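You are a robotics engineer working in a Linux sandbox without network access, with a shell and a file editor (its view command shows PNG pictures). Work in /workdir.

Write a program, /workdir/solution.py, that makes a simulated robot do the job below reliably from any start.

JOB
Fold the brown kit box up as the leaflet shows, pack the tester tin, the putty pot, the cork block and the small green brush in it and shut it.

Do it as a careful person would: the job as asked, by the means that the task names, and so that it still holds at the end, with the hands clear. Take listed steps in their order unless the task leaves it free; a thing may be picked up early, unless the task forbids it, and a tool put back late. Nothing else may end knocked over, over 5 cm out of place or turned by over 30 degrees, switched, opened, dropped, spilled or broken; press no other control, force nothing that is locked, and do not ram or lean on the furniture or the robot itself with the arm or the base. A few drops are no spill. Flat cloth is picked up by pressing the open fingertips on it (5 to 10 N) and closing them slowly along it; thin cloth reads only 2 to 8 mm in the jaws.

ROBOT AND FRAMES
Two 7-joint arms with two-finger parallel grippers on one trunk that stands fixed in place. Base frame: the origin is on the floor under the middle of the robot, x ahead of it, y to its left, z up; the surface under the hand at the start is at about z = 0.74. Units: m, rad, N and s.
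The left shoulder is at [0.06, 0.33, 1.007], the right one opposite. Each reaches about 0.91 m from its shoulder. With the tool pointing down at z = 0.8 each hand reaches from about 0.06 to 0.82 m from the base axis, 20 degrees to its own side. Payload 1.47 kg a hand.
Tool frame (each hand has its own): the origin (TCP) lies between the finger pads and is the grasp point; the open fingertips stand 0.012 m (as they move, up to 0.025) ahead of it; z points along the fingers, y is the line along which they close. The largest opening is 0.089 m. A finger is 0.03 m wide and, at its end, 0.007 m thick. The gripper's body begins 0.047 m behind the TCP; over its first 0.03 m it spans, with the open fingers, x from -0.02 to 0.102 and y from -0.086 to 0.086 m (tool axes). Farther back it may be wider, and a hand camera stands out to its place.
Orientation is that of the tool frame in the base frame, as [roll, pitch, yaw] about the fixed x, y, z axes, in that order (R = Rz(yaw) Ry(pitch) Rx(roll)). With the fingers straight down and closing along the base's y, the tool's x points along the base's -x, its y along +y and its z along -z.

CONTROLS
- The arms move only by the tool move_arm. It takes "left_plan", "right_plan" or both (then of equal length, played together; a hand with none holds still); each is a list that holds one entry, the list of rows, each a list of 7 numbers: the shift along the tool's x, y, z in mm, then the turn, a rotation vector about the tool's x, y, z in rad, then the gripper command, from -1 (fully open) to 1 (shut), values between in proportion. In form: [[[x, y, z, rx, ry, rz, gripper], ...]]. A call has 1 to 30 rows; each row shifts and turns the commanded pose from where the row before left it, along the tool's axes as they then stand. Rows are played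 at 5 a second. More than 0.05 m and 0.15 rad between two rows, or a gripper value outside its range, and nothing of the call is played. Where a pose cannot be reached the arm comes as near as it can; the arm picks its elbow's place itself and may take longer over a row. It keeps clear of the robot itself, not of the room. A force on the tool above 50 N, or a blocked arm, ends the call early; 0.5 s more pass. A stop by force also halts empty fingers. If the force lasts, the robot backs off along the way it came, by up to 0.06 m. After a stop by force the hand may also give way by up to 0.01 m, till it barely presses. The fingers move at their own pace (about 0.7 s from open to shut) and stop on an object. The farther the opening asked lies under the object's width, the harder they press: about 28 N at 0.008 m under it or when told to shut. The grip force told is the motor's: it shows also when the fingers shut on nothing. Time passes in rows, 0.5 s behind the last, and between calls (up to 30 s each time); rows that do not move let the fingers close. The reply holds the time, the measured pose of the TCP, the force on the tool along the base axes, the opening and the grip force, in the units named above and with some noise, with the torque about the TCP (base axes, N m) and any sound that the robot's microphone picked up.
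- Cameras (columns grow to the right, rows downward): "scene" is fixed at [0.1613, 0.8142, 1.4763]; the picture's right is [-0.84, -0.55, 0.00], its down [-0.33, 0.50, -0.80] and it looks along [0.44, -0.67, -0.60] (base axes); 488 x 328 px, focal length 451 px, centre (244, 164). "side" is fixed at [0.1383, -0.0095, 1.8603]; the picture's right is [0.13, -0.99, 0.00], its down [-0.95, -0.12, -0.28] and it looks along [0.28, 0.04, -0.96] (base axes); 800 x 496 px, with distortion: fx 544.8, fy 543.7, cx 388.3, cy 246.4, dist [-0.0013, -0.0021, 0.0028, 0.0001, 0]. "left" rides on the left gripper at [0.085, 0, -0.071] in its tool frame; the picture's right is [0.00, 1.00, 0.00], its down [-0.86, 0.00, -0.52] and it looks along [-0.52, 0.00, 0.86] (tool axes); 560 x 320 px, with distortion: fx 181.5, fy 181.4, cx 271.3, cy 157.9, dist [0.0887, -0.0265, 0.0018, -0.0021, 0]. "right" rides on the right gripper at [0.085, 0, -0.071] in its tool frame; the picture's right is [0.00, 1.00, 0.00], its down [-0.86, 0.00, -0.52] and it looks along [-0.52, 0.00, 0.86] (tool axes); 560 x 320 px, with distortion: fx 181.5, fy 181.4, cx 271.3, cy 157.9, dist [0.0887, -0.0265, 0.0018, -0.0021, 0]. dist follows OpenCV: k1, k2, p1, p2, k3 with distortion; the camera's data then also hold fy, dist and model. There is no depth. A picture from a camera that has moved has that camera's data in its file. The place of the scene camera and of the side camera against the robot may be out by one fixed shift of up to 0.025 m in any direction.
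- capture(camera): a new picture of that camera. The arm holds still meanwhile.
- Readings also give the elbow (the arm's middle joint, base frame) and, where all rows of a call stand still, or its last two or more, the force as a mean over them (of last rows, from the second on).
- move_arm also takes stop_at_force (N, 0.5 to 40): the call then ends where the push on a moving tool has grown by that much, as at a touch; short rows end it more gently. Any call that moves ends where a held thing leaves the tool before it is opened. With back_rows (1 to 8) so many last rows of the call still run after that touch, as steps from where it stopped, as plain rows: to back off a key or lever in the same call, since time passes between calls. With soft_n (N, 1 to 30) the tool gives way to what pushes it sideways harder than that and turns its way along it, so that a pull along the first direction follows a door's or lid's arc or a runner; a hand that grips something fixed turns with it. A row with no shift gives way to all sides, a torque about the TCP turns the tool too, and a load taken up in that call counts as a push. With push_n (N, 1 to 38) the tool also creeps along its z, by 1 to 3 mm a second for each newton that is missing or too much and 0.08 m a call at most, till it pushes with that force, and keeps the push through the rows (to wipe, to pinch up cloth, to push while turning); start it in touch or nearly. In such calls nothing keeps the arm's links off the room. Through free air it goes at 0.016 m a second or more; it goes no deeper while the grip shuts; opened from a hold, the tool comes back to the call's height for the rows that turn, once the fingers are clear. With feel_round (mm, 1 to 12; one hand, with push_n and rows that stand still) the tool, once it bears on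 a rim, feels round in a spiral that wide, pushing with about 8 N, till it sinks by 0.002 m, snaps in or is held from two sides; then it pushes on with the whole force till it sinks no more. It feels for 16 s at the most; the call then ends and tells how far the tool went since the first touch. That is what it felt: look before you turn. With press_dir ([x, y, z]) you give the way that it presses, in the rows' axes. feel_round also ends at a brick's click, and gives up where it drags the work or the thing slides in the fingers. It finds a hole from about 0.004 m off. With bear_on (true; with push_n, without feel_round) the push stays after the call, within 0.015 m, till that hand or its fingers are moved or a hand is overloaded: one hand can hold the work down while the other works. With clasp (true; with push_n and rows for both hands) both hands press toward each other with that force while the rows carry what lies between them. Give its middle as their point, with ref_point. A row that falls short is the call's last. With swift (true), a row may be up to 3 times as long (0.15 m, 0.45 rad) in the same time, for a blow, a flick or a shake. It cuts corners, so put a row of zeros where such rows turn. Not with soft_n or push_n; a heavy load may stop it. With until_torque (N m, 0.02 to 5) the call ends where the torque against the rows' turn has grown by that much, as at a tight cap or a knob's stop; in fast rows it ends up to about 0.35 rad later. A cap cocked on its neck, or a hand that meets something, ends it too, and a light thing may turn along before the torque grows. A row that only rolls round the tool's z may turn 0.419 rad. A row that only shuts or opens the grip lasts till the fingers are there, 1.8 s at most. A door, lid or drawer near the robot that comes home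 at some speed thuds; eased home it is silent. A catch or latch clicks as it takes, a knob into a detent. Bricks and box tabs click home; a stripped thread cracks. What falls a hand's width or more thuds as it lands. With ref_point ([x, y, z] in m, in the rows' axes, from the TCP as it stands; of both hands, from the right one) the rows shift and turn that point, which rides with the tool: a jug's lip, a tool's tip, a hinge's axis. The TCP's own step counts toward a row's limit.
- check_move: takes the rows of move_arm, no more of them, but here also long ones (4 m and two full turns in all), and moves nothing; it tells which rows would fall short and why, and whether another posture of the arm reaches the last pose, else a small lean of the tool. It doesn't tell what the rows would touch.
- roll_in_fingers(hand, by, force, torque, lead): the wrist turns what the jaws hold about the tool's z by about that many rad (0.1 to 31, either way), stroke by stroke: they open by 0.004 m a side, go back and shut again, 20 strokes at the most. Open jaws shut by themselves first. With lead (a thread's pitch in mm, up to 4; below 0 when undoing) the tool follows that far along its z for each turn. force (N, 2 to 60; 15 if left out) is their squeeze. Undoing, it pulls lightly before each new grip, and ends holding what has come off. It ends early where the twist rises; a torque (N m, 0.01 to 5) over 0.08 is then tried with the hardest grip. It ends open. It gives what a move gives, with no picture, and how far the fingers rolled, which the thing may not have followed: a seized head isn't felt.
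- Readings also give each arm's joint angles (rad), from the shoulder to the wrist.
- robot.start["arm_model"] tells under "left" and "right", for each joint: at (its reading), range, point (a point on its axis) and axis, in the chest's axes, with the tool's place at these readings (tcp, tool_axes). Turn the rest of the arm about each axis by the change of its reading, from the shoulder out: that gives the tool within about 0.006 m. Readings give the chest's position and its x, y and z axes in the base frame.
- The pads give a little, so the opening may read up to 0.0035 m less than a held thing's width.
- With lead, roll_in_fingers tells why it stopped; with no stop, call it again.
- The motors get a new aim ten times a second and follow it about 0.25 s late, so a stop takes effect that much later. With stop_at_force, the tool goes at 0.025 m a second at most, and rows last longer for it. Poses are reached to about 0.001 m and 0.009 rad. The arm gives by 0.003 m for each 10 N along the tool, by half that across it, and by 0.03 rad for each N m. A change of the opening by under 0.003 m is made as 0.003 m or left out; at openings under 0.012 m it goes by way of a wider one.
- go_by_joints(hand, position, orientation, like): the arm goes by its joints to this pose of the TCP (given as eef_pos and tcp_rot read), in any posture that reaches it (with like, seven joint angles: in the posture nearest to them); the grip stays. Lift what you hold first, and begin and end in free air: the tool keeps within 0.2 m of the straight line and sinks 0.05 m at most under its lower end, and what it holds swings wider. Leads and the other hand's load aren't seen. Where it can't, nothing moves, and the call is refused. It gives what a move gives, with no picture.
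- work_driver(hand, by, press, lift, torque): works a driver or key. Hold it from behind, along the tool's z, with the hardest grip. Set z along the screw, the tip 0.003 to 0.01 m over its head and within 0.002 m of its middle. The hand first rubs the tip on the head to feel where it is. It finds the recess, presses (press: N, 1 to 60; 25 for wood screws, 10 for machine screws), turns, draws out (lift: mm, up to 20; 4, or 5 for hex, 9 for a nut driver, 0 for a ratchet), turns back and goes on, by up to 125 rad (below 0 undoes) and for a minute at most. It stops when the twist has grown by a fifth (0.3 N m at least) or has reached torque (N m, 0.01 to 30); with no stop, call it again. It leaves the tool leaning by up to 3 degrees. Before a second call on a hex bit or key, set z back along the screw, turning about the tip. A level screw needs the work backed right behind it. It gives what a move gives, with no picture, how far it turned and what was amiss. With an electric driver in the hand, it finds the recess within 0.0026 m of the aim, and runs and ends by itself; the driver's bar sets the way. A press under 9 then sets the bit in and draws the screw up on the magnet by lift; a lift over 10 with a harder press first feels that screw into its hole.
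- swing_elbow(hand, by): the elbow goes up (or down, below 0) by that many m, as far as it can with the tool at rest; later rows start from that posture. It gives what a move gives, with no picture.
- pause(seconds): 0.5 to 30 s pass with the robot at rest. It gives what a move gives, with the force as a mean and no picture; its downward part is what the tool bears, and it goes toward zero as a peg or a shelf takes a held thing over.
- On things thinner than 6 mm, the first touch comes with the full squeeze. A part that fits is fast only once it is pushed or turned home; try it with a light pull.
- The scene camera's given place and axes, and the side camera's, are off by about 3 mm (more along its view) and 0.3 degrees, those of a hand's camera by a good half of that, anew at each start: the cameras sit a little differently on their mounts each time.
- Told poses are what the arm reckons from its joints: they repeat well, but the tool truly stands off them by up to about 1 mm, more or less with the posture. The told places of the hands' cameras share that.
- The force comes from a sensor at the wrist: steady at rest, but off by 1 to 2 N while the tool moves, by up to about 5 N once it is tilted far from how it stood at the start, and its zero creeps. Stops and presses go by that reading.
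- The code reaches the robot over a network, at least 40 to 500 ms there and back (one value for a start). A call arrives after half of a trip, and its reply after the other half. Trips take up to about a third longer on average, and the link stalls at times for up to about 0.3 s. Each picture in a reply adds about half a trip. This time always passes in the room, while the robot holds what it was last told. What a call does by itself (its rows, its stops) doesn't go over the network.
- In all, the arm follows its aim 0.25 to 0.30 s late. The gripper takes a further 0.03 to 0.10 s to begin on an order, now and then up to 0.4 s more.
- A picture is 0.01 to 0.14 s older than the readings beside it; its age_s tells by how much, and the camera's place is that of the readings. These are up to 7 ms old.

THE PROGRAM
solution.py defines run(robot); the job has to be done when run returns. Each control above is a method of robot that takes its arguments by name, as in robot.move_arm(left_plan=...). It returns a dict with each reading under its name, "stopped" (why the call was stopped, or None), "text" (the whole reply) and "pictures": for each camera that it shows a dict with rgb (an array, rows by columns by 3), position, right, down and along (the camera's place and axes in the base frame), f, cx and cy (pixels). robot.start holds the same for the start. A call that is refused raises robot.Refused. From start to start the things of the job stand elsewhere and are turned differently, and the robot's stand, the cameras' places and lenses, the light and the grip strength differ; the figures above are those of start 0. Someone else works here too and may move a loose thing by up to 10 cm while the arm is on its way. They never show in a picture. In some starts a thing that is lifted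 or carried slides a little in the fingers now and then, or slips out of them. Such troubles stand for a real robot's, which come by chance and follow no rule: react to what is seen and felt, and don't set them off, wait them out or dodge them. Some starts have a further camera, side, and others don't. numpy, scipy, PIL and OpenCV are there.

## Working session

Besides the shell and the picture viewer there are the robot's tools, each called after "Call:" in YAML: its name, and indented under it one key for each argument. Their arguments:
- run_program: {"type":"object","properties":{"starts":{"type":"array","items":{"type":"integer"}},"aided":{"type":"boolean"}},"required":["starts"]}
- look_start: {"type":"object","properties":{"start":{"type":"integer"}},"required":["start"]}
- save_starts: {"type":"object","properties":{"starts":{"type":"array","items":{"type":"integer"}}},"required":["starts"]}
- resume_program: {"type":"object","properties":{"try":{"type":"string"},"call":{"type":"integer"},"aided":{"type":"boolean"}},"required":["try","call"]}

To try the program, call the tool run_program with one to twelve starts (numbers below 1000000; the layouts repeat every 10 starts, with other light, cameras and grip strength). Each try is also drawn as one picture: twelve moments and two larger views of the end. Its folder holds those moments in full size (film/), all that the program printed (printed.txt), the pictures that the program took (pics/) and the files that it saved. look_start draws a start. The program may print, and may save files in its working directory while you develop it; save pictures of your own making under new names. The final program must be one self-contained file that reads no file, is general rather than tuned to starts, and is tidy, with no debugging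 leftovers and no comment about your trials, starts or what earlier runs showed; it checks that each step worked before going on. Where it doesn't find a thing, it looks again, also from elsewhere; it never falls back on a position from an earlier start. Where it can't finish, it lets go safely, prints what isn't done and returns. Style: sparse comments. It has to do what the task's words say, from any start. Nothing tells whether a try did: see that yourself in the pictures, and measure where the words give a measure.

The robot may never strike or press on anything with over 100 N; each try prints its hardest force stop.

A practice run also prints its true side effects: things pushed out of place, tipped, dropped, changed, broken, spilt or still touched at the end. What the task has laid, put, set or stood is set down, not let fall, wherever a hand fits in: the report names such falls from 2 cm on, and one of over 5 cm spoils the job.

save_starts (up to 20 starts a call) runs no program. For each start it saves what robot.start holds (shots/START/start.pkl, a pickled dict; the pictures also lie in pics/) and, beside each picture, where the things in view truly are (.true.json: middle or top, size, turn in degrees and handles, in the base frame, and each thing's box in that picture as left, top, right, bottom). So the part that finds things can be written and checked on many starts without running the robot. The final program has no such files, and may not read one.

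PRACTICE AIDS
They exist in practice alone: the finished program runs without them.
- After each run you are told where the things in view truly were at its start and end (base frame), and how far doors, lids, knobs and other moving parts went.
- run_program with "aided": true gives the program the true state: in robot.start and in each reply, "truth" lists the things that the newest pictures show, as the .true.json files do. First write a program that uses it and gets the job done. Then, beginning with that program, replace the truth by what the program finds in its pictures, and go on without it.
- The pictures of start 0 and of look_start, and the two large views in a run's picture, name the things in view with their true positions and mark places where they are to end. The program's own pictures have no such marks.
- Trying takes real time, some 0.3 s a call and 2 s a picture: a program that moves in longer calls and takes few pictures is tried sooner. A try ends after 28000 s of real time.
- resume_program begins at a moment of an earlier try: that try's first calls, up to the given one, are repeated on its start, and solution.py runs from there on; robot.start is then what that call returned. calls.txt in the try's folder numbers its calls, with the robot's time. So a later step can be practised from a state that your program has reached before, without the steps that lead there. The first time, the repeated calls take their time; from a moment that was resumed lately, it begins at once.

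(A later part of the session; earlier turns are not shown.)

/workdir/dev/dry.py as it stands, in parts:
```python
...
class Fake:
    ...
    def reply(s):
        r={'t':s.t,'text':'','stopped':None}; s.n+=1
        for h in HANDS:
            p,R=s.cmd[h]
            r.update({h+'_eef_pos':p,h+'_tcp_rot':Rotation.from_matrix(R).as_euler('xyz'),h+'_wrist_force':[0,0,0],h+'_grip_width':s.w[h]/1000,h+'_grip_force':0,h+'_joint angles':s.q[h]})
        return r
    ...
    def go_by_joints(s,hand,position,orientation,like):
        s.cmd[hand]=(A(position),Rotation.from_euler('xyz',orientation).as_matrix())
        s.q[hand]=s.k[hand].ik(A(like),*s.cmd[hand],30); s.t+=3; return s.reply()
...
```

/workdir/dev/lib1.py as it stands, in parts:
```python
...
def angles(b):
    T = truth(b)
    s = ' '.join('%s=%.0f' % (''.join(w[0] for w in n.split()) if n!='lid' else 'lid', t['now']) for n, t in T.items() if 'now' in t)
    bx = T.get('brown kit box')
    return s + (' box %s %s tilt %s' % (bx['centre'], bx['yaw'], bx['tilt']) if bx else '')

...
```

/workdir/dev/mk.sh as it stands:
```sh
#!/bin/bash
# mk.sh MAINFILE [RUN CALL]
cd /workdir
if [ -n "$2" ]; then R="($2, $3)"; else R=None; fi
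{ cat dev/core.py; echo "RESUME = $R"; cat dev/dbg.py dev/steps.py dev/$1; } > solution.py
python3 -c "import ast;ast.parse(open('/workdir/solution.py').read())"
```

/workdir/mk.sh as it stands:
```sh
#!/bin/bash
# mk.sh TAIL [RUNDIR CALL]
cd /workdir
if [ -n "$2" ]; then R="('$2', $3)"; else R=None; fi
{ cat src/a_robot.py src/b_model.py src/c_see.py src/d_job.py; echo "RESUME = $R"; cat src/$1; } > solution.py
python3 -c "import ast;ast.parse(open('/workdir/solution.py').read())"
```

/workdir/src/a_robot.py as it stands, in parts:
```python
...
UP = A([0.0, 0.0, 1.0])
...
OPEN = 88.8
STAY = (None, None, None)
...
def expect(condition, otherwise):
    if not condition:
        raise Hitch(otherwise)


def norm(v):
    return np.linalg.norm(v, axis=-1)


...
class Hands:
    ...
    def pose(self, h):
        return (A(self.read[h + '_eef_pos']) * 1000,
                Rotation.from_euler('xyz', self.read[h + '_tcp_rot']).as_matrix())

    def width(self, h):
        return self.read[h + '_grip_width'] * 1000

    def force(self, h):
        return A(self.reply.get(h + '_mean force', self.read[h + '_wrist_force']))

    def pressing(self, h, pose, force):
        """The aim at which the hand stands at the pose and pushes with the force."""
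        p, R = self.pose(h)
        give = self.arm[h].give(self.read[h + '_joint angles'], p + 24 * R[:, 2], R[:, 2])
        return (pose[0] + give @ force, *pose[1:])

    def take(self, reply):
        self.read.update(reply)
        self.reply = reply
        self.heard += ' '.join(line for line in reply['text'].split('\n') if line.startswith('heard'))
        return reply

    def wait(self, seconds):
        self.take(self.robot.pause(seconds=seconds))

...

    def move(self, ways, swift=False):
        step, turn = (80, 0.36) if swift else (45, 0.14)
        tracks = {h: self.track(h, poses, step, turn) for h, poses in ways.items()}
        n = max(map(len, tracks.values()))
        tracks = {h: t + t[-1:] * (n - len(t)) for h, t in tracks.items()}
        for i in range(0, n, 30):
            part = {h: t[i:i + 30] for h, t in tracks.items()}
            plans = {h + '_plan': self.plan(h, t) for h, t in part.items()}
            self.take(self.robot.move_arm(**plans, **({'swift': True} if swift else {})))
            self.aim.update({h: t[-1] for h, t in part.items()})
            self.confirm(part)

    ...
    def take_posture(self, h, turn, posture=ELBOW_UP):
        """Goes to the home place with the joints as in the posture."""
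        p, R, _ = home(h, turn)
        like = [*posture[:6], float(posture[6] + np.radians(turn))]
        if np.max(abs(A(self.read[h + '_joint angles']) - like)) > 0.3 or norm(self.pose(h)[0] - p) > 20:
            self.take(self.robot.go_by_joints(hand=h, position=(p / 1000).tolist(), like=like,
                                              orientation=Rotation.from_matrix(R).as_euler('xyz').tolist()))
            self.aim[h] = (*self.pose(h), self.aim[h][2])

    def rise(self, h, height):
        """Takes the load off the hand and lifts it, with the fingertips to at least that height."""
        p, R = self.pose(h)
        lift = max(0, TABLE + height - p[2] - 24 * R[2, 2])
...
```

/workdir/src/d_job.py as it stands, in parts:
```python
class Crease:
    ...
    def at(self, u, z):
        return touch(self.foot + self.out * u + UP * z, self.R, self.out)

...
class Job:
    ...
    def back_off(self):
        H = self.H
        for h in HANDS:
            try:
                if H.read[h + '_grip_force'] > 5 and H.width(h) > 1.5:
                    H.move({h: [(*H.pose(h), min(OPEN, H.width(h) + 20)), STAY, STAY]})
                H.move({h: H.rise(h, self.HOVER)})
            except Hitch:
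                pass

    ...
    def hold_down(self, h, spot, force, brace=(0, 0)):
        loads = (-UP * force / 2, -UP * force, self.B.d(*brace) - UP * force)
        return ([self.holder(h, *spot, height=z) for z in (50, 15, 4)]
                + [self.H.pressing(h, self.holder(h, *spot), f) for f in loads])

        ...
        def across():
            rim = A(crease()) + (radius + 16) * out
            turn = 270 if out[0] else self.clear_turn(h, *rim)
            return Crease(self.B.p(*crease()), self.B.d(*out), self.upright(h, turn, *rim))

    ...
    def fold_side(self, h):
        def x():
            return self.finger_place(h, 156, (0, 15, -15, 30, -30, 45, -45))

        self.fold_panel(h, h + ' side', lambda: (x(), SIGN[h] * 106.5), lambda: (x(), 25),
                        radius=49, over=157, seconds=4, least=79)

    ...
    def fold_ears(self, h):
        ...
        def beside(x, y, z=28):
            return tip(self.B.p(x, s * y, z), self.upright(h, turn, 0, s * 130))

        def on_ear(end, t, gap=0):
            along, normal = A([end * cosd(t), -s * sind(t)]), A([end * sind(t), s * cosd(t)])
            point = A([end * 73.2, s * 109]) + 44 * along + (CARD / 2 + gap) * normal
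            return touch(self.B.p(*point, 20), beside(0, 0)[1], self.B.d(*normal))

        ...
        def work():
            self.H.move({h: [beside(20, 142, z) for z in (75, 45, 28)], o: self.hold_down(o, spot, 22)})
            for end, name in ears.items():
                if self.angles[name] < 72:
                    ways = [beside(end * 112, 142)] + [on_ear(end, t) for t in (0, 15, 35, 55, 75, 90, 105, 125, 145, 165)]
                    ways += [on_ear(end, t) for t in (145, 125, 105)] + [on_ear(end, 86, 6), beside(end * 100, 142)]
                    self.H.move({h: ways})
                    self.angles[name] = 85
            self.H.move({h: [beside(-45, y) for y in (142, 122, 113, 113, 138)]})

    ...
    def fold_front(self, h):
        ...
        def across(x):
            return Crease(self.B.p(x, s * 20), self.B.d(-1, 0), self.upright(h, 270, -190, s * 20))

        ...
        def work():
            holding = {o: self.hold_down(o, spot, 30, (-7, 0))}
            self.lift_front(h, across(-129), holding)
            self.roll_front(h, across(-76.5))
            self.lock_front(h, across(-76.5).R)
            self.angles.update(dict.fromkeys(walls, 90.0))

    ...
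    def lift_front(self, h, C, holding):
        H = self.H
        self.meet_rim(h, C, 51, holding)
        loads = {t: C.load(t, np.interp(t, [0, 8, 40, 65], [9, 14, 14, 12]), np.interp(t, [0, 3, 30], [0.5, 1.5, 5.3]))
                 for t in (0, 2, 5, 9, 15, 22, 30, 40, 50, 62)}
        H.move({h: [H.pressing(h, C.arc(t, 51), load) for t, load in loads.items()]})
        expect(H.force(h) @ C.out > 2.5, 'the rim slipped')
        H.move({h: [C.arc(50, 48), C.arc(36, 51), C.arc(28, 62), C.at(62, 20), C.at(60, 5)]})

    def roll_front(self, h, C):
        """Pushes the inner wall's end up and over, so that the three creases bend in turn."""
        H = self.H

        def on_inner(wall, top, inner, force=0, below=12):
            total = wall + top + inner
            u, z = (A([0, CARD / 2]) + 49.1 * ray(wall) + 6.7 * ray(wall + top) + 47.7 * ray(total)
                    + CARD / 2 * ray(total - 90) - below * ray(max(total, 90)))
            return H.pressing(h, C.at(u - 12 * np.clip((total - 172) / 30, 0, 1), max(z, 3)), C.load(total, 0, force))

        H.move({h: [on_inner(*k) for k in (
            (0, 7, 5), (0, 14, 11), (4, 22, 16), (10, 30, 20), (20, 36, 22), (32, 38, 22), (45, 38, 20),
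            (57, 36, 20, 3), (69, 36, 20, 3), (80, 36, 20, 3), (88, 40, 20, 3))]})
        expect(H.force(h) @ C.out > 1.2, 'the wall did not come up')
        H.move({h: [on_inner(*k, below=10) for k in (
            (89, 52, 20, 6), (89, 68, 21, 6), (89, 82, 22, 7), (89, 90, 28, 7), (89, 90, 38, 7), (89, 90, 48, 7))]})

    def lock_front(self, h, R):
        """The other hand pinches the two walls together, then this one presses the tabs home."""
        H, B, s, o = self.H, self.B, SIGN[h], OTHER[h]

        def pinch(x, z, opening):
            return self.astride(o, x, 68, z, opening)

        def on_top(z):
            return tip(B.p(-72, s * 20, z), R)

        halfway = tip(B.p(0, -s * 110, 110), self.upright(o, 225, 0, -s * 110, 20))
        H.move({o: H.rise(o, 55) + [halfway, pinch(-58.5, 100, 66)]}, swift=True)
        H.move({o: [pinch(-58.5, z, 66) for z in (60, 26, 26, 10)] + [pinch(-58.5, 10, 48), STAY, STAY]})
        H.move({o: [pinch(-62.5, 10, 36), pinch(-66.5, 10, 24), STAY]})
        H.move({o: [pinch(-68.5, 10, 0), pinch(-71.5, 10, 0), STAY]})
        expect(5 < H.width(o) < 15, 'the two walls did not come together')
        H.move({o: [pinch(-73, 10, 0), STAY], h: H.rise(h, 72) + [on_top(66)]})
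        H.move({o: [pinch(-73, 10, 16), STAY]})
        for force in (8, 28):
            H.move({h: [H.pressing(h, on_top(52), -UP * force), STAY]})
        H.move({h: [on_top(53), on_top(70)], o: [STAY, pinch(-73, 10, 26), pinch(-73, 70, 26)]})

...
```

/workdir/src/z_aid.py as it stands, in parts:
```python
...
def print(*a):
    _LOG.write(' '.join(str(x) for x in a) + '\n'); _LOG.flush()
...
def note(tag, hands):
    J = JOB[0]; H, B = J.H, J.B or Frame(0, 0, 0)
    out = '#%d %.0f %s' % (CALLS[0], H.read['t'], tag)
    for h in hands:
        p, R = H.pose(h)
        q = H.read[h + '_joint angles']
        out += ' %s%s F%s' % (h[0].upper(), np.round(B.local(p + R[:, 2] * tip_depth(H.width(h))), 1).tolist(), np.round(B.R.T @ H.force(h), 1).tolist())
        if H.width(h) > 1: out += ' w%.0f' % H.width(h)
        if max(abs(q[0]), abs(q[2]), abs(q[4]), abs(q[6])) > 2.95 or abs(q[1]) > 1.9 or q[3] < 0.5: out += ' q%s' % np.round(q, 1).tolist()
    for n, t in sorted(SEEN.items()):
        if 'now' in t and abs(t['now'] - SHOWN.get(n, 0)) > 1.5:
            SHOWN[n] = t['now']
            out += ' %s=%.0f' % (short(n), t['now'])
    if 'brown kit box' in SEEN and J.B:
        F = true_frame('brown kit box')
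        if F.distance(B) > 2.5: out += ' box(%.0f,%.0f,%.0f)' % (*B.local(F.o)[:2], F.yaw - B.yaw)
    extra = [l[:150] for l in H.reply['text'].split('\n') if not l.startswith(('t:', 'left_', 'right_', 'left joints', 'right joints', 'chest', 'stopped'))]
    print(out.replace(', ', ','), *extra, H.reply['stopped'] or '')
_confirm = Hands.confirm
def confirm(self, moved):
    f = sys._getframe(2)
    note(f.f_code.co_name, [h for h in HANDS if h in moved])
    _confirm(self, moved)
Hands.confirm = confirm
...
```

```bash
cd /workdir && cut -c1-200 runs/044_start0/log.txt | grep -v "travel\|  look"; for s in 2 4 6; do echo "--- $s"; sed -n '/== rolling/,$p' runs/044_start$s/log.txt | grep -v "travel" | cut -c1-200 | head -16; done
```

```text
#4 8 survey L[-135.1,226.0,247.6] F[-0.1,-0.0,-0.2] w89 R[-108.6,-152.9,247.6] F[-0.1,-0.1,0.0] w89 
== folding the right side
#8 14 meet_rim L[0.2,26.5,2.7] F[-4.1,12.1,36.8] R[-1.3,-161.3,-0.3] F[-0.3,-8.6,4.0] 
#9 17 bend R[-0.8,-148.1,32.2] F[1.5,-12.2,5.5] rs=42 
#10 21 bend R[0.3,-77.8,25.0] F[-5.1,-10.4,17.4] rbe=-18 rfe=-18 rs=144 
#12 28 bend R[0.7,-129.3,61.0] F[-0.4,0.4,0.2] rbe=-24 rfe=-24 rs=87 
== folding the left side
#19 36 meet_rim L[-0.9,162.3,-0.4] F[0.7,7.5,3.3] R[-0.7,-26.0,2.9] F[-4.0,-11.2,37.8] 
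#20 38 bend L[-0.8,149.9,30.9] F[1.9,11.9,4.5] ls=40 
#21 42 bend L[-0.4,79.3,25.1] F[-6.6,8.9,16.4] lbe=-17 lfe=-17 ls=144 
#23 49 bend L[0.3,131.4,61.8] F[-0.1,-0.0,-0.2] lbe=-21 lfe=-21 ls=86 
== folding the left ears
#30 55 work L[20.2,142.2,28.1] F[0.2,0.1,0.1] R[29.7,-23.3,2.8] F[-3.7,-5.9,28.0] 
#31 60 work L[100.4,141.4,28.1] F[0.1,-0.4,-0.4] lbe=79 ls=78 
#32 65 work L[-100.2,142.5,27.6] F[0.1,0.0,0.2] lfe=78 
#33 67 work L[-44.6,137.2,27.5] F[0.1,-0.1,0.0] ls=87 
== folding the right ears
#40 74 work L[30.0,23.7,3.1] F[-1.7,3.8,25.4] R[19.2,-142.0,27.7] F[-0.1,-0.1,0.1] 
#41 79 work R[100.0,-141.9,27.1] F[-0.1,-0.1,0.1] rbe=80 rs=79 
#42 84 work R[-100.1,-141.8,26.9] F[-0.2,-0.1,0.3] rfe=79 
#43 86 work R[-45.0,-137.3,27.4] F[-0.3,0.1,0.0] rs=88 
== rolling the front wall into its slots
#51 97 meet_rim L[32.7,23.4,2.9] F[1.8,5.7,34.7] R[-185.4,-20.4,-0.2] F[-4.7,1.2,2.4] 
#52 100 lift_front R[-158.4,-20.8,44.8] F[-9.1,-1.4,7.1] iw=23 wt=38 
#53 101 lift_front R[-194.3,-19.3,4.7] F[0.2,-0.2,0.3] iw=7 wt=15 
#54 104 roll_front R[-51.0,-20.4,75.4] F[-3.5,-0.7,1.6] fw=92 iw=17 lfe=101 ls=81 rfe=103 rs=82 wt=35 
#55 106 roll_front R[-30.7,-17.7,53.8] F[-2.4,-1.1,5.8] iw=51 lfe=105 rfe=106 wt=41 stops so far: 1, the hardest at 56 N stopped in row 6 (right hand): the force on the tool passed its limit at 56 N (
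rolling the front wall into its slots: stopped in row 6 (right hand): the force on the tool passed its limit at 56 N (the readings are from after the stop); the commanded pose is now the measured one
#56 108 back_off L[32.4,23.5,112.5] F[-0.2,0.8,0.6] stops so far: 1, the hardest at 56 N 
#57 110 back_off R[-31.2,-17.1,112.3] F[-0.2,-0.2,0.1] fw=50 iw=27 lfe=81 rfe=81 wt=24 box(7,-2,0) stops so far: 1, the hardest at 56 N 
#62 117 meet_rim L[32.6,24.0,3.0] F[1.2,5.9,36.1] R[-184.4,-20.3,-0.3] F[-2.5,-0.3,3.9] stops so far: 1, the hardest at 56 N 
#63 118 meet_rim R[-181.3,-19.8,-0.4] F[-2.4,-0.6,4.3] stops so far: 1, the hardest at 56 N 
#64 119 meet_rim R[-179.0,-19.9,-0.2] F[-2.9,-0.0,4.0] stops so far: 1, the hardest at 56 N 
#65 120 meet_rim R[-175.9,-19.8,-0.1] F[-2.1,-0.4,3.5] stops so far: 1, the hardest at 56 N 
rolling the front wall into its slots: the rim was not felt
#66 122 back_off L[31.8,24.4,113.2] F[0.2,0.3,0.2] stops so far: 1, the hardest at 56 N 
#67 124 back_off R[-176.1,-19.2,113.6] F[-0.4,0.2,0.5] stops so far: 1, the hardest at 56 N 
UNFINISHED rolling the front wall into its slots
--- 2
== rolling the front wall into its slots
  look [434. -54.  12.] {'fw': 0, 'wt': 0, 'iw': 0}
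#51 93 meet_rim L[-189.1,9.1,-2.5] F[-5.9,0.2,0.0] R[31.7,-24.2,2.9] F[-0.0,-5.5,38.8] 
#52 96 lift_front L[-160.4,9.0,41.0] F[-6.9,-0.2,5.0] iw=20 wt=45 
#53 97 lift_front L[-197.3,8.0,2.0] F[-0.2,-0.1,0.2] iw=6 wt=19 
#54 100 roll_front L[-53.9,8.0,75.3] F[-3.2,-1.1,2.5] fw=91 iw=14 lfe=95 ls=82 rfe=95 rs=82 wt=39 
#55 102 roll_front L[-41.2,10.4,21.2] F[3.2,2.3,2.4] fw=88 iw=97 lfe=89 ls=87 rfe=89 rs=87 wt=54 
#56 104 lock_front R[-58.5,-89.5,99.3] F[-0.1,-0.8,0.1] w66 iw=92 wt=49 box(-12,-0,0) 
#57 107 lock_front R[-58.9,-68.0,10.2] F[-1.9,-7.0,1.7] w49 fw=86 wt=45 box(-18,13,13) 
#58 108 lock_front R[-65.8,-67.8,9.6] F[1.6,-6.1,0.2] w25 fw=90 iw=118 wt=43 box(-2,2,2) 
#59 109 lock_front R[-71.8,-67.6,8.9] F[1.1,-5.1,-0.4] w9 iw=122 wt=57 
#60 111 lock_front L[-70.7,20.6,66.1] F[-0.3,-0.0,0.3] R[-73.2,-65.7,9.0] F[-0.0,-0.2,0.2] w9 
#61 112 lock_front R[-73.1,-65.8,9.8] F[0.1,-0.5,-0.1] w16 iw=120 wt=51 box(-3,2,0) 
#62 114 lock_front L[-71.2,20.6,55.1] F[-0.2,0.6,2.4] iw=116 wt=56 box(-3,2,0) stopped in row 2 (right hand): the held thing left the tool; the commanded pose is now the measured one
rolling the front wall into its slots: stopped in row 2 (right hand): the held thing left the tool; the commanded pose is now the measured one
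#63 115 back_off L[-71.0,21.0,114.1] F[-0.2,-0.1,0.1] box(-3,2,0) 
--- 4
== rolling the front wall into its slots
  look [536.  38. -24.] {'fw': 0, 'wt': 0, 'iw': 0}
#51 95 meet_rim L[32.1,24.6,3.8] F[1.0,2.7,36.6] R[-193.9,-10.2,-2.3] F[-10.8,-0.5,1.0] 
#52 98 lift_front R[-159.8,-11.5,37.8] F[0.0,0.4,-0.3] 
rolling the front wall into its slots: the rim slipped
#53 100 back_off L[31.7,23.9,115.0] F[0.0,-0.1,0.1] 
#54 101 back_off R[-159.6,-12.0,113.8] F[0.1,0.2,-0.5] 
  look [535.  38. -24.] {'fw': 0, 'wt': 0, 'iw': 0}
#59 110 meet_rim L[31.9,23.4,3.9] F[1.1,1.6,36.4] R[-193.2,-10.0,-2.8] F[-8.9,-0.5,0.4] 
#60 113 lift_front R[-167.9,-10.4,40.8] F[-10.5,-1.7,6.9] iw=27 wt=28 
#61 115 lift_front R[-202.2,-8.4,1.5] F[-0.2,0.1,-0.5] iw=8 wt=9 
#62 118 roll_front R[-55.3,-8.5,76.6] F[-2.5,1.4,2.9] fw=91 iw=21 lfe=95 ls=81 rfe=96 rs=82 wt=31 
#63 119 roll_front R[-41.0,-4.0,55.2] F[-0.5,-0.3,3.5] iw=51 wt=42 stops so far: 1, the hardest at 59 N stopped in row 6 (right hand): the force on the tool passed its limit at 59 N (the readings are 
rolling the front wall into its slots: stopped in row 6 (right hand): the force on the tool passed its limit at 59 N (the readings are from after the stop); the commanded pose is now the measured one
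#64 121 back_off L[33.0,23.8,112.4] F[0.6,0.2,0.2] stops so far: 1, the hardest at 59 N 
#65 122 back_off R[-41.4,-3.9,111.8] F[0.6,0.3,-0.9] fw=49 iw=27 lfe=80 rfe=80 wt=21 box(12,1,1) stops so far: 1, the hardest at 59 N 
--- 6
== rolling the front wall into its slots
  look [546. -68.  19.] {'fw': 0, 'wt': 0, 'iw': 0}
#51 97 meet_rim L[-187.9,8.4,0.1] F[-6.0,-0.6,2.3] R[32.5,-25.2,3.8] F[0.5,-2.4,36.3] 
#52 100 lift_front L[-160.2,8.3,45.5] F[-8.1,-0.3,6.5] iw=23 wt=40 
#53 101 lift_front L[-196.4,7.2,5.6] F[-0.0,-0.3,0.1] iw=7 wt=16 
#54 104 roll_front L[-54.5,8.5,75.6] F[-3.2,-0.9,1.9] fw=92 iw=16 lfe=98 ls=82 rfe=97 rs=81 wt=35 
#55 106 roll_front L[-36.8,3.5,55.2] F[-0.9,0.5,3.5] iw=49 lfe=102 rfe=102 wt=42 stops so far: 1, the hardest at 53 N stopped in row 6 (left hand): the force on the tool passed its limit at 53 N (the 
rolling the front wall into its slots: stopped in row 6 (left hand): the force on the tool passed its limit at 53 N (the readings are from after the stop); the commanded pose is now the measured one
#56 108 back_off L[-39.8,2.5,109.7] F[0.1,0.1,-0.2] fw=48 iw=26 lfe=80 rfe=80 wt=22 stops so far: 1, the hardest at 53 N 
#57 110 back_off R[33.2,-25.5,112.3] F[-0.1,-0.3,-0.8] stops so far: 1, the hardest at 53 N 
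  look [548. -68.  19.] {'fw': 48, 'wt': 22, 'iw': 26}
#62 120 meet_rim L[-183.6,9.5,0.1] F[-1.6,-0.1,2.6] R[32.9,-25.5,3.8] F[0.8,-2.7,36.4] stops so far: 1, the hardest at 53 N 
#63 121 meet_rim L[-180.9,9.9,0.1] F[-1.3,-0.2,2.7] stops so far: 1, the hardest at 53 N 
#64 122 meet_rim L[-178.4,10.0,-0.1] F[-1.4,0.7,3.1] stops so far: 1, the hardest at 53 N 
#65 123 meet_rim L[-176.1,9.5,-0.2] F[-1.2,-1.0,2.2] stops so far: 1, the hardest at 53 N 
rolling the front wall into its slots: the rim was not felt
```

```bash
cd /workdir && for s in 2 4 6; do echo "--- $s"; sed -n '1,/== rolling/p' runs/044_start$s/log.txt | grep  "bend\|work\|slip" | sed 's/[LR]\[[^]]*\] //g' | cut -c1-110 | awk '{printf "%s | ", $0} END {print ""}' | sed 's/bend //g; s/work //g'; done; tail -12 runs/044_start2/log.txt | cut -c1-230
```

```text
--- 2
#9 17 F[1.7,10.0,2.9] ls=41  | #10 20 F[-2.3,10.8,16.5] lbe=-18 lfe=-18 ls=144  | #12 27 F[-0.2,0.2,-0.1] lbe=-21 lfe=-21 ls=86  | #20 36 F[1.4,-12.5,5.9] rs=42  | #21 40 F[-6.2,-9.1,17.7] rbe=-18 rfe=-18 rs=144  | #23 47 F[0.1,0.2,0.2] rbe=-23 rfe=-23 rs=87  | #30 53 F[-0.7,5.6,27.3] F[0.2,-0.1,0.2]  | #31 58 F[0.0,0.1,-0.2] rbe=79 rs=78  | #32 63 F[0.2,0.3,0.1] rfe=79  | #33 65 F[0.4,0.1,0.1] rs=88  | #40 71 F[0.3,-0.3,0.3] F[-3.4,-4.4,28.7]  | #41 76 F[0.1,-0.2,-0.3] lbe=79 ls=77  | #42 81 F[-0.1,-0.1,0.1] lfe=80  | #43 83 F[-0.2,0.1,-0.3] ls=87  | 
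--- 4
#9 16 F[0.8,-9.5,2.9] rs=40  | #10 20 F[-3.2,-10.1,16.2] rbe=-17 rfe=-17 rs=144  | #12 27 F[0.0,-0.1,0.0] rs=86  | #20 36 F[1.5,14.0,6.8] ls=41  | #21 40 F[-4.7,6.2,15.1] lbe=-14 lfe=-14 ls=143  | #23 47 F[0.1,0.2,0.1] ls=85  | #30 55 F[-0.2,0.4,0.4] F[-1.9,-6.6,26.2]  | #31 59 F[-0.1,0.3,0.0] lbe=78 ls=75  | #32 64 F[-0.5,-0.1,0.3] lfe=79  | #33 66 F[-0.3,0.2,0.2] ls=85  | #40 73 F[-5.3,2.5,29.8] F[0.1,0.2,-0.5]  | #41 78 F[0.1,-0.1,-0.3] rbe=80 rs=76  | #42 83 F[-0.0,0.5,-0.2] rfe=79  | #43 85 F[0.2,0.2,-0.7] rs=86  | 
--- 6
#9 16 F[1.0,10.3,3.1] ls=40  | #10 20 F[-3.7,11.2,15.1] lbe=-17 lfe=-17 ls=144  | #12 27 F[-0.1,-0.1,0.3] lbe=-20 lfe=-20 ls=86  | #20 37 F[0.7,-13.1,5.7] rs=40  | #21 41 F[-5.3,-6.1,15.3] rbe=-14 rfe=-14 rs=143  | #23 48 F[-0.3,0.3,0.0] rs=85  | #30 55 F[-0.7,4.2,24.2] F[-0.3,-0.3,0.0]  | #31 60 F[-0.4,-0.1,-0.2] rbe=79 rs=76  | #32 65 F[0.1,-0.0,0.2] rfe=79 rs=78  | #33 68 F[-0.1,-0.3,-0.4] rs=85  | #40 74 F[0.1,-0.0,0.0] F[-4.5,-3.4,27.6]  | #41 79 F[0.1,0.2,0.2] lbe=80 ls=77  | #42 84 F[0.2,-0.2,0.2] lfe=79  | #43 86 F[-0.5,-0.3,0.0] ls=87  | 
              ~~~~~~~~~~~~~~~~~~~~~~~^^^^^^^^^^^^^^^^^^^^^^^^^^^^^^^^^^^^^^^^^^^^^^^^^
                                      orientation=Rotation.from_matrix(R).as_euler('xyz').tolist()))
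                                      ^^^^^^^^^^^^^^^^^^^^^^^^^^^^^^^^^^^^^^^^^^^^^^^^^^^^^^^^^^^^^
  File "solution.py", line 1074, in call
    reply = getattr(s.robot, name)(**kw)
           ~~~~~~~~~~~~^^
Refused: it found no way there; nothing moved
```

```bash
cd /workdir && python3 - <<'E'
p='src/d_job.py'; s=open(p).read()
def rep(a,b):
    global s
    assert s.count(a)==1,(a,s.count(a))
    s=s.replace(a,b)
rep("over=157, seconds=4, least=79","over=157, seconds=11, least=79")
rep("""                    ways = [beside(end * 112, 142)] + [on_ear(end, t) for t in (0, 15, 35, 55, 75, 90, 105, 125, 145, 165)]
                    ways += [on_ear(end, t) for t in (145, 125, 105)] + [on_ear(end, 86, 6), beside(end * 100, 142)]
                    self.H.move({h: ways})
                    self.angles[name] = 85
""","""                    self.H.move({h: [beside(end * 112, 142)]
                                 + [on_ear(end, t) for t in (0, 15, 35, 55, 75, 90, 105, 125, 145, 165)]})
                    self.H.wait(1.5)
                    self.H.move({h: [on_ear(end, t) for t in (145, 125, 105)] + [on_ear(end, 86, 6), beside(end * 100, 142)]})
                    self.angles[name] = 88
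""")
rep("""            holding = {o: self.hold_down(o, spot, 30, (-7, 0))}
            self.lift_front(h, across(-129), holding)
            self.roll_front(h, across(-76.5))
""","""            holding = {o: self.hold_down(o, spot, 30, (-11, 0))}
            if self.angles['front wall'] < 15:
                self.lift_front(h, across(-129), holding)
            else:
                self.H.move({h: [across(-129).at(50, z) for z in (60, 15)], **holding})
            self.roll_front(h, across(-76.5))
""")
rep("[9, 14, 14, 12]","[12, 18, 18, 14]")
rep("for t in (0, 2, 5, 9, 15, 22, 30, 40, 50, 62)}","for t in (0, 0.5, 2, 5, 9, 15, 22, 30, 40, 50, 62)}")
rep("""        H.move({h: [on_inner(*k, below=10) for k in (
            (89, 52, 20, 6), (89, 68, 21, 6), (89, 82, 22, 7), (89, 90, 28, 7), (89, 90, 38, 7), (89, 90, 48, 7))]})
""","""        H.move({h: [on_inner(*k, below=10) for k in ((89, 52, 20, 6), (89, 68, 21, 6), (89, 82, 22, 7))]})
        expect(norm(H.force(h)) < 16, 'the ears are in the way')
        H.move({h: [on_inner(*k, below=10) for k in ((89, 90, 28, 7), (89, 90, 38, 7), (89, 90, 48, 7))]})
""")
rep("[halfway, pinch(-58.5, 100, 66)]","[halfway, pinch(-61, 100, 72)]")
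rep("[pinch(-58.5, z, 66) for z in (60, 26, 26, 10)] + [pinch(-58.5, 10, 48), STAY, STAY]","[pinch(-61, z, 72) for z in (60, 26, 26, 13)] + [pinch(-61, 10, 50), STAY, STAY]")
rep("[pinch(-62.5, 10, 36), pinch(-66.5, 10, 24), STAY]","[pinch(-64, 10, 37), pinch(-67, 10, 24), STAY]")
rep("H.move({h: [H.pressing(h, on_top(52), -UP * force), STAY]})","H.move({h: [H.pressing(h, on_top(52), -UP * force), STAY]}, slipping=True)")
rep("o: [STAY, pinch(-73, 10, 26), pinch(-73, 70, 26)]})","o: [STAY, pinch(-73, 10, 26), STAY, pinch(-73, 70, 26)]}, slipping=True)")
rep("""                if H.read[h + '_grip_force'] > 5 and H.width(h) > 1.5:
                    H.move({h: [(*H.pose(h), min(OPEN, H.width(h) + 20)), STAY, STAY]})
""","""                if H.width(h) > 1.5:
                    H.move({h: [(*H.pose(h), min(OPEN, H.width(h) + 20)), STAY, STAY]}, slipping=True)
""")
open(p,'w').write(s)
p='src/a_robot.py'; s=open(p).read()
rep("""    def move(self, ways, swift=False):
""","""    def move(self, ways, swift=False, slipping=False):
        \"\"\"With slipping, it is no trouble if the card slides out of the fingers.\"\"\"
        if slipping:
            try:
                return self.move(ways, swift)
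            except Hitch as hitch:
                expect('held thing' in str(hitch), hitch)
""")
rep("""            self.take(self.robot.go_by_joints(hand=h, position=(p / 1000).tolist(), like=like,
                                              orientation=Rotation.from_matrix(R).as_euler('xyz').tolist()))
            self.aim[h] = (*self.pose(h), self.aim[h][2])
""","""            try:
                self.take(self.robot.go_by_joints(hand=h, position=(p / 1000).tolist(), like=like,
                                                  orientation=Rotation.from_matrix(R).as_euler('xyz').tolist()))
            except self.robot.Refused as refusal:
                print(f'the {h} arm keeps its posture: {refusal}')
            self.aim[h] = (*self.pose(h), self.aim[h][2])
""")
open(p,'w').write(s)
p='src/z_aid.py'; s=open(p).read()
rep("""    f = sys._getframe(2)
""","""    f = sys._getframe(2)
    if f.f_code.co_name == 'move': f = f.f_back
""")
rep("'chest', 'stopped'))]","'chest', 'stopped', 'stops so far'))]")
rep("H.reply['stopped'] or '')","(H.reply['stopped'] or '')[:90])")
open(p,'w').write(s)
E
python3 dev/dry.py 2 | tail -4 && ./mk.sh z_aid.py
```

```text
layout 2 [434. -53.  12.]
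  nt wall into its slots  41s j7  2.75  1.61 err   0 hh   0 leaf 260 item  45 j6 0.5 j4 2.1 j135 1.2 wr 209  roll_front:305 row 2/3
  folding the flap        20s j7  0.80  1.89 err   0 hh   9 leaf 170 item 135 j6 0.6 j4 1.0 j135 0.6 wr 381  bend:180 row 12/13
  end [470. -43.  -2.] [-1.4  0.2  2.2  2.6 -0.9  0.3 -1.5] [ 0.7  0.1 -0.6  2.2  0.5  0.9 -0.2]
```

Call:
run_program:
  starts: [0,2,4,6]
  aided: true

```text
start 0: the program ran to its end; ended at 174 s after 87 calls; force stops 0; side effects: none; picture: runs/045_start0/film.png
truly, at the start (base frame, m): brown kit box middle [0.499, -0.045, 0.741], turned -94.0 degrees; tester tin middle [0.402, 0.176, 0.751], turned 90.0 degrees; brown kit box inside top [0.5, -0.045, 0.743], turned -94.0 degrees; putty pot middle [0.344, -0.274, 0.751], turned 96.0 degrees; cork block middle [0.491, 0.198, 0.75], turned 76.0 degrees; small green brush middle [0.494, -0.371, 0.748], turned -67.0 degrees; brown kit box right side middle [0.489, -0.176, 0.741], turned to 0.0 degrees (shut 90.0, open 0.0); brown kit box right front ear middle [0.387, -0.168, 0.741], turned to -0.0 degrees (shut 90.0, open 0.0); brown kit box right back ear middle [0.589, -0.183, 0.741], turned to 0.0 degrees (shut 90.0, open 0.0); brown kit box left front ear middle [0.406, 0.093, 0.741], turned to -0.0 degrees (shut 90.0, open 0.0); brown kit box right lid wing middle [0.69, -0.18, 0.741], turned to 0.0 degrees (shut 90.0, open 0.0); brown kit box front wall middle [0.398, -0.038, 0.741], turned to -0.0 degrees (shut 90.0, open 0.0); brown kit box back wall middle [0.6, -0.053, 0.741], turned to -0.0 degrees (shut 90.0, open 0.0); brown kit box wall top middle [0.37, -0.036, 0.741], turned to -0.0 degrees (shut 90.0, open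 0.0); brown kit box left side middle [0.508, 0.086, 0.741], turned to 0.0 degrees (shut 90.0, open 0.0); brown kit box inner wall middle [0.343, -0.034, 0.741], turned to -0.0 degrees (shut 90.0, open 0.0)
truly, at the end (base frame, m): brown kit box middle [0.477, -0.051, 0.742], turned -101.0 degrees; tester tin middle [0.402, 0.176, 0.751], turned 90.0 degrees; brown kit box inside top [0.479, -0.051, 0.743], turned -101.0 degrees; putty pot middle [0.344, -0.274, 0.751], turned 96.0 degrees; cork block middle [0.491, 0.198, 0.75], turned 76.0 degrees; small green brush middle [0.494, -0.371, 0.748], turned -67.0 degrees; brown kit box left side middle [0.497, 0.053, 0.766], turned to 90.8 degrees (shut 90.0, open 0.0); brown kit box left back ear middle [0.563, 0.013, 0.766], turned to 92.4 degrees (shut 90.0, open 0.0); brown kit box wall top middle [0.373, -0.031, 0.783], turned to 56.6 degrees (shut 90.0, open 0.0); brown kit box inner wall middle [0.395, -0.035, 0.799], turned to 41.4 degrees (shut 90.0, open 0.0); brown kit box left front ear middle [0.42, 0.038, 0.766], turned to 89.2 degrees (shut 90.0, open 0.0); brown kit box front wall middle [0.387, -0.034, 0.761], turned to 51.4 degrees (shut 90.0, open 0.0); brown kit box back wall middle [0.577, -0.07, 0.742], turned to 0.0 degrees (shut 90.0, open 0.0); brown kit box right front ear middle [0.391, -0.112, 0.765], turned to 89.4 degrees (shut 90.0, open 0.0); brown kit box right back ear middle [0.533, -0.142, 0.765], turned to 92.5 degrees (shut 90.0, open 0.0); brown kit box left lid wing middle [0.697, 0.03, 0.742], turned to 0.2 degrees (shut 90.0, open 0.0)
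truly, parts that move: brown kit box right side turns from 90 (shut) to 0 (open) degrees: 0 at the start, 0 to 153.3 on the way, 91.4 at the end; brown kit box right front ear turns from 90 (shut) to 0 (open) degrees: -0 at the start, -54.2 to 166.7 on the way, 89.4 at the end; brown kit box right back ear turns from 90 (shut) to 0 (open) degrees: 0 at the start, -54.1 to 167.4 on the way, 92.5 at the end; brown kit box left front ear turns from 90 (shut) to 0 (open) degrees: -0 at the start, -50.2 to 165.4 on the way, 89.2 at the end; brown kit box right lid wing turns from 90 (shut) to 0 (open) degrees: 0 at the start, 0 to 0 on the way, 0 at the end; brown kit box front wall turns from 90 (shut) to 0 (open) degrees: -0 at the start, -0 to 90.6 on the way, 51.4 at the end; brown kit box back wall turns from 90 (shut) to 0 (open) degrees: -0 at the start, -0.5 to 0.2 on the way, 0 at the end; brown kit box wall top turns from 90 (shut) to 0 (open) degrees: -0 at the start, -0 to 98.8 on the way, 56.6 at the end

start 2: the program ran to its end; ended at 437 s after 236 calls; force stops 0; side effects: none; picture: runs/045_start2/film.png
truly, at the start (base frame, m): brown kit box middle [0.434, -0.053, 0.741], turned -78.0 degrees; tester tin middle [0.372, 0.245, 0.751], turned 96.0 degrees; brown kit box inside top [0.436, -0.053, 0.743], turned -78.0 degrees; putty pot middle [0.37, -0.313, 0.751], turned -86.0 degrees; cork block middle [0.511, 0.228, 0.75], turned -98.0 degrees; small green brush middle [0.509, -0.308, 0.748], turned -48.0 degrees; brown kit box left side middle [0.406, 0.075, 0.741], turned to 0.0 degrees (shut 90.0, open 0.0); brown kit box left back ear middle [0.504, 0.096, 0.741], turned to 0.0 degrees (shut 90.0, open 0.0);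 brown kit box right front ear middle [0.362, -0.203, 0.741], turned to -0.0 degrees (shut 90.0, open 0.0); brown kit box left front ear middle [0.306, 0.053, 0.741], turned to -0.0 degrees (shut 90.0, open 0.0); brown kit box right side middle [0.462, -0.181, 0.741], turned to 0.0 degrees (shut 90.0, open 0.0); brown kit box left lid wing middle [0.604, 0.107, 0.741], turned to 0.0 degrees (shut 90.0, open 0.0); brown kit box back wall middle [0.533, -0.032, 0.741], turned to -0.0 degrees (shut 90.0, open 0.0); brown kit box front wall middle [0.335, -0.075, 0.741], turned to -0.0 degrees (shut 90.0, open 0.0); brown kit box wall top middle [0.308, -0.081, 0.741], turned to -0.0 degrees (shut 90.0, open 0.0); brown kit box inner wall middle [0.281, -0.087, 0.741], turned to -0.0 degrees (shut 90.0, open 0.0)
truly, at the end (base frame, m): brown kit box middle [0.469, -0.033, 0.741], turned -88.0 degrees; tester tin middle [0.461, 0.032, 0.754], turned 68.0 degrees; brown kit box inside top [0.471, -0.033, 0.743], turned -88.0 degrees; putty pot middle [0.465, -0.101, 0.754], turned 14.0 degrees; cork block middle [0.452, -0.036, 0.753], turned 2.0 degrees; small green brush middle [0.516, -0.031, 0.751], turned -88.0 degrees; brown kit box wall top middle [0.395, -0.035, 0.791], turned to 81.3 degrees (shut 90.0, open 0.0); brown kit box inner wall middle [0.399, -0.035, 0.767], turned to 97.8 degrees (shut 90.0, open 0.0); brown kit box front wall middle [0.392, -0.036, 0.766], turned to 89.5 degrees (shut 90.0, open 0.0); brown kit box lid flap middle [0.404, -0.035, 0.764], turned to 84.7 degrees (shut 90.0, open 0.0); brown kit box left front ear middle [0.393, 0.041, 0.765], turned to 89.6 degrees (shut 90.0, open 0.0); brown kit box lid middle [0.476, -0.033,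 0.787], turned to 95.0 degrees (shut 90.0, open 0.0); brown kit box right front ear middle [0.398, -0.112, 0.765], turned to 89.6 degrees (shut 90.0, open 0.0); brown kit box left lid wing middle [0.47, 0.07, 0.768], turned to 88.9 degrees (shut 90.0, open 0.0); brown kit box left side middle [0.465, 0.073, 0.766], turned to 91.4 degrees (shut 90.0, open 0.0); brown kit box right lid wing middle [0.477, -0.135, 0.768], turned to 89.0 degrees (shut 90.0, open 0.0)
truly, parts that move: brown kit box left side turns from 90 (shut) to 0 (open) degrees: 0 at the start, 0 to 152.8 on the way, 91.4 at the end; brown kit box left back ear turns from 90 (shut) to 0 (open) degrees: 0 at the start, -52.4 to 169.1 on the way, 93.4 at the end; brown kit box right front ear turns from 90 (shut) to 0 (open) degrees: -0 at the start, -56.3 to 166.6 on the way, 89.6 at the end; brown kit box left front ear turns from 90 (shut) to 0 (open) degrees: -0 at the start, -52.5 to 168.2 on the way, 89.6 at the end; brown kit box right side turns from 90 (shut) to 0 (open) degrees: 0 at the start, 0 to 153.9 on the way, 91.5 at the end; brown kit box left lid wing turns from 90 (shut) to 0 (open) degrees: 0 at the start, 0 to 158.2 on the way, 88.9 at the end; brown kit box back wall turns from 90 (shut) to 0 (open) degrees: -0 at the start, -0.3 to 90.6 on the way, 87.6 at the end; brown kit box front wall turns from 90 (shut) to 0 (open) degrees: -0 at the start, -0 to 90.6 on the way, 89.5 at the end

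start 4: the program ran to its end; ended at 421 s after 235 calls; force stops 0; side effects: none; picture: runs/045_start4/film.png
truly, at the start (base frame, m): brown kit box middle [0.537, 0.038, 0.741], turned -114.0 degrees; tester tin middle [0.508, 0.287, 0.751], turned -110.0 degrees; brown kit box inside top [0.538, 0.037, 0.743], turned -114.0 degrees; putty pot middle [0.456, -0.247, 0.751], turned 28.0 degrees; cork block middle [0.623, 0.287, 0.75], turned -66.0 degrees; small green brush middle [0.584, -0.275, 0.748], turned 74.0 degrees; brown kit box right side middle [0.483, -0.082, 0.741], turned to 0.0 degrees (shut 90.0, open 0.0); brown kit box right front ear middle [0.39, -0.04, 0.741], turned to -0.0 degrees (shut 90.0, open 0.0); brown kit box right back ear middle [0.575, -0.123, 0.741], turned to 0.0 degrees (shut 90.0, open 0.0); brown kit box front wall middle [0.444, 0.079, 0.741], turned to -0.0 degrees (shut 90.0, open 0.0); brown kit box wall top middle [0.419, 0.091, 0.741], turned to -0.0 degrees (shut 90.0, open 0.0); brown kit box back wall middle [0.629, -0.003, 0.741], turned to -0.0 degrees (shut 90.0, open 0.0); brown kit box right lid wing middle [0.67, -0.154, 0.741], turned to 0.0 degrees (shut 90.0, open 0.0); brown kit box inner wall middle [0.394, 0.102, 0.741], turned to -0.0 degrees (shut 90.0, open 0.0); brown kit box left front ear middle [0.497, 0.2, 0.741], turned to -0.0 degrees (shut 90.0, open 0.0); brown kit box lid middle [0.717, -0.042, 0.741], turned to 0.0 degrees (shut 90.0, open 0.0)
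truly, at the end (base frame, m): brown kit box middle [0.446, -0.035, 0.741], turned -95.0 degrees; tester tin middle [0.446, 0.032, 0.754], turned -141.0 degrees; brown kit box inside top [0.448, -0.035, 0.743], turned -95.0 degrees; putty pot middle [0.436, -0.101, 0.754], turned 57.0 degrees; cork block middle [0.43, -0.035, 0.753], turned -5.0 degrees; small green brush middle [0.494, -0.037, 0.751], turned 86.0 degrees; brown kit box wall top middle [0.373, -0.029, 0.791], turned to 90.0 degrees (shut 90.0, open 0.0); brown kit box right lid wing middle [0.53, -0.145, 0.854], turned to 88.2 degrees (shut 90.0, open 0.0); brown kit box front wall middle [0.369, -0.029, 0.766], turned to 89.4 degrees (shut 90.0, open 0.0); brown kit box inner wall middle [0.376, -0.029, 0.766], turned to 89.2 degrees (shut 90.0, open 0.0); brown kit box left front ear middle [0.379, 0.048, 0.766], turned to 89.6 degrees (shut 90.0, open 0.0); brown kit box right front ear middle [0.366, -0.105, 0.765], turned to 89.6 degrees (shut 90.0, open 0.0); brown kit box left side middle [0.455, 0.071, 0.766], turned to 89.9 degrees (shut 90.0, open 0.0); brown kit box lid flap middle [0.542, -0.043, 0.931], turned to 62.6 degrees (shut 90.0, open 0.0); brown kit box right back ear middle [0.511, -0.119, 0.765], turned to 92.6 degrees (shut 90.0, open 0.0); brown kit box right side middle [0.437, -0.14, 0.766], turned to 91.1 degrees (shut 90.0, open 0.0)
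truly, parts that move: brown kit box right side turns from 90 (shut) to 0 (open) degrees: 0 at the start, 0 to 152.4 on the way, 91.1 at the end; brown kit box right front ear turns from 90 (shut) to 0 (open) degrees: -0 at the start, -51.1 to 167.1 on the way, 89.6 at the end; brown kit box right back ear turns from 90 (shut) to 0 (open) degrees: 0 at the start, -51.1 to 169 on the way, 92.6 at the end; brown kit box front wall turns from 90 (shut) to 0 (open) degrees: -0 at the start, -0 to 90.7 on the way, 89.4 at the end; brown kit box wall top turns from 90 (shut) to 0 (open) degrees: -0 at the start, -0 to 98.5 on the way, 90 at the end; brown kit box back wall turns from 90 (shut) to 0 (open) degrees: -0 at the start, -0.1 to 90.5 on the way, 52.1 at the end; brown kit box right lid wing turns from 90 (shut) to 0 (open) degrees: 0 at the start, 0 to 157.7 on the way, 88.2 at the end; brown kit box inner wall turns from 90 (shut) to 0 (open) degrees: -0 at the start, -0 to 108.7 on the way, 89.2 at the end

start 6: the program ran to its end; ended at 166 s after 84 calls; force stops 0; side effects: none; picture: runs/045_start6/film.png
truly, at the start (base frame, m): brown kit box middle [0.548, -0.068, 0.741], turned -71.0 degrees; tester tin middle [0.41, 0.163, 0.751], turned 149.0 degrees; brown kit box inside top [0.55, -0.067, 0.743], turned -71.0 degrees; putty pot middle [0.396, -0.317, 0.751], turned -7.0 degrees; cork block middle [0.567, 0.217, 0.75], turned -112.0 degrees; small green brush middle [0.555, -0.36, 0.748], turned -157.0 degrees; brown kit box left side middle [0.506, 0.056, 0.741], turned to 0.0 degrees (shut 90.0, open 0.0); brown kit box left front ear middle [0.409, 0.023, 0.741], turned to -0.0 degrees (shut 90.0, open 0.0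); brown kit box right front ear middle [0.494, -0.225, 0.741], turned to -0.0 degrees (shut 90.0, open 0.0); brown kit box inner wall middle [0.4, -0.119, 0.741], turned to -0.0 degrees (shut 90.0, open 0.0); brown kit box wall top middle [0.426, -0.11, 0.741], turned to -0.0 degrees (shut 90.0, open 0.0); brown kit box left back ear middle [0.601, 0.089, 0.741], turned to 0.0 degrees (shut 90.0, open 0.0); brown kit box front wall middle [0.453, -0.101, 0.741], turned to -0.0 degrees (shut 90.0, open 0.0); brown kit box right side middle [0.591, -0.192, 0.741], turned to 0.0 degrees (shut 90.0, open 0.0); brown kit box back wall middle [0.644, -0.035, 0.741], turned to -0.0 degrees (shut 90.0, open 0.0); brown kit box left lid wing middle [0.698, 0.111, 0.741], turned to 0.0 degrees (shut 90.0, open 0.0)
truly, at the end (base frame, m): brown kit box middle [0.54, -0.055, 0.742], turned -63.0 degrees; tester tin middle [0.41, 0.163, 0.751], turned 149.0 degrees; brown kit box inside top [0.541, -0.054, 0.743], turned -63.0 degrees; putty pot middle [0.396, -0.317, 0.751], turned -7.0 degrees; cork block middle [0.567, 0.217, 0.75], turned -112.0 degrees; small green brush middle [0.555, -0.36, 0.748], turned -157.0 degrees; brown kit box right back ear middle [0.641, -0.093, 0.767], turned to 90.3 degrees (shut 90.0, open 0.0); brown kit box right side middle [0.588, -0.15, 0.766], turned to 88.8 degrees (shut 90.0, open 0.0); brown kit box inner wall middle [0.46, -0.095, 0.804], turned to 25.7 degrees (shut 90.0, open 0.0); brown kit box wall top middle [0.445, -0.103, 0.783], turned to 55.7 degrees (shut 90.0, open 0.0); brown kit box right front ear middle [0.509, -0.157, 0.767], turned to 89.2 degrees (shut 90.0, open 0.0); brown kit box front wall middle [0.458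, -0.096, 0.761], turned to 51.1 degrees (shut 90.0, open 0.0); brown kit box back wall middle [0.63, -0.009, 0.741], turned to -0.0 degrees (shut 90.0, open 0.0); brown kit box left front ear middle [0.44, -0.019, 0.766], turned to 89.5 degrees (shut 90.0, open 0.0); brown kit box left back ear middle [0.568, 0.048, 0.766], turned to 93.1 degrees (shut 90.0, open 0.0); brown kit box right lid wing middle [0.773, -0.072, 0.742], turned to 1.3 degrees (shut 90.0, open 0.0)
truly, parts that move: brown kit box left side turns from 90 (shut) to 0 (open) degrees: 0 at the start, 0 to 152.5 on the way, 90.9 at the end; brown kit box left front ear turns from 90 (shut) to 0 (open) degrees: -0 at the start, -51.4 to 166.6 on the way, 89.5 at the end; brown kit box right front ear turns from 90 (shut) to 0 (open) degrees: -0 at the start, -38.7 to 165.9 on the way, 89.2 at the end; brown kit box inner wall turns from 90 (shut) to 0 (open) degrees: -0 at the start, -0 to 53 on the way, 25.7 at the end; brown kit box wall top turns from 90 (shut) to 0 (open) degrees: -0 at the start, -0 to 98.5 on the way, 55.7 at the end; brown kit box left back ear turns from 90 (shut) to 0 (open) degrees: 0 at the start, -51.3 to 168.7 on the way, 93.1 at the end; brown kit box front wall turns from 90 (shut) to 0 (open) degrees: -0 at the start, -0 to 90.6 on the way, 51.1 at the end; brown kit box right side turns from 90 (shut) to 0 (open) degrees: 0 at the start, 0 to 149.2 on the way, 88.8 at the end
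```

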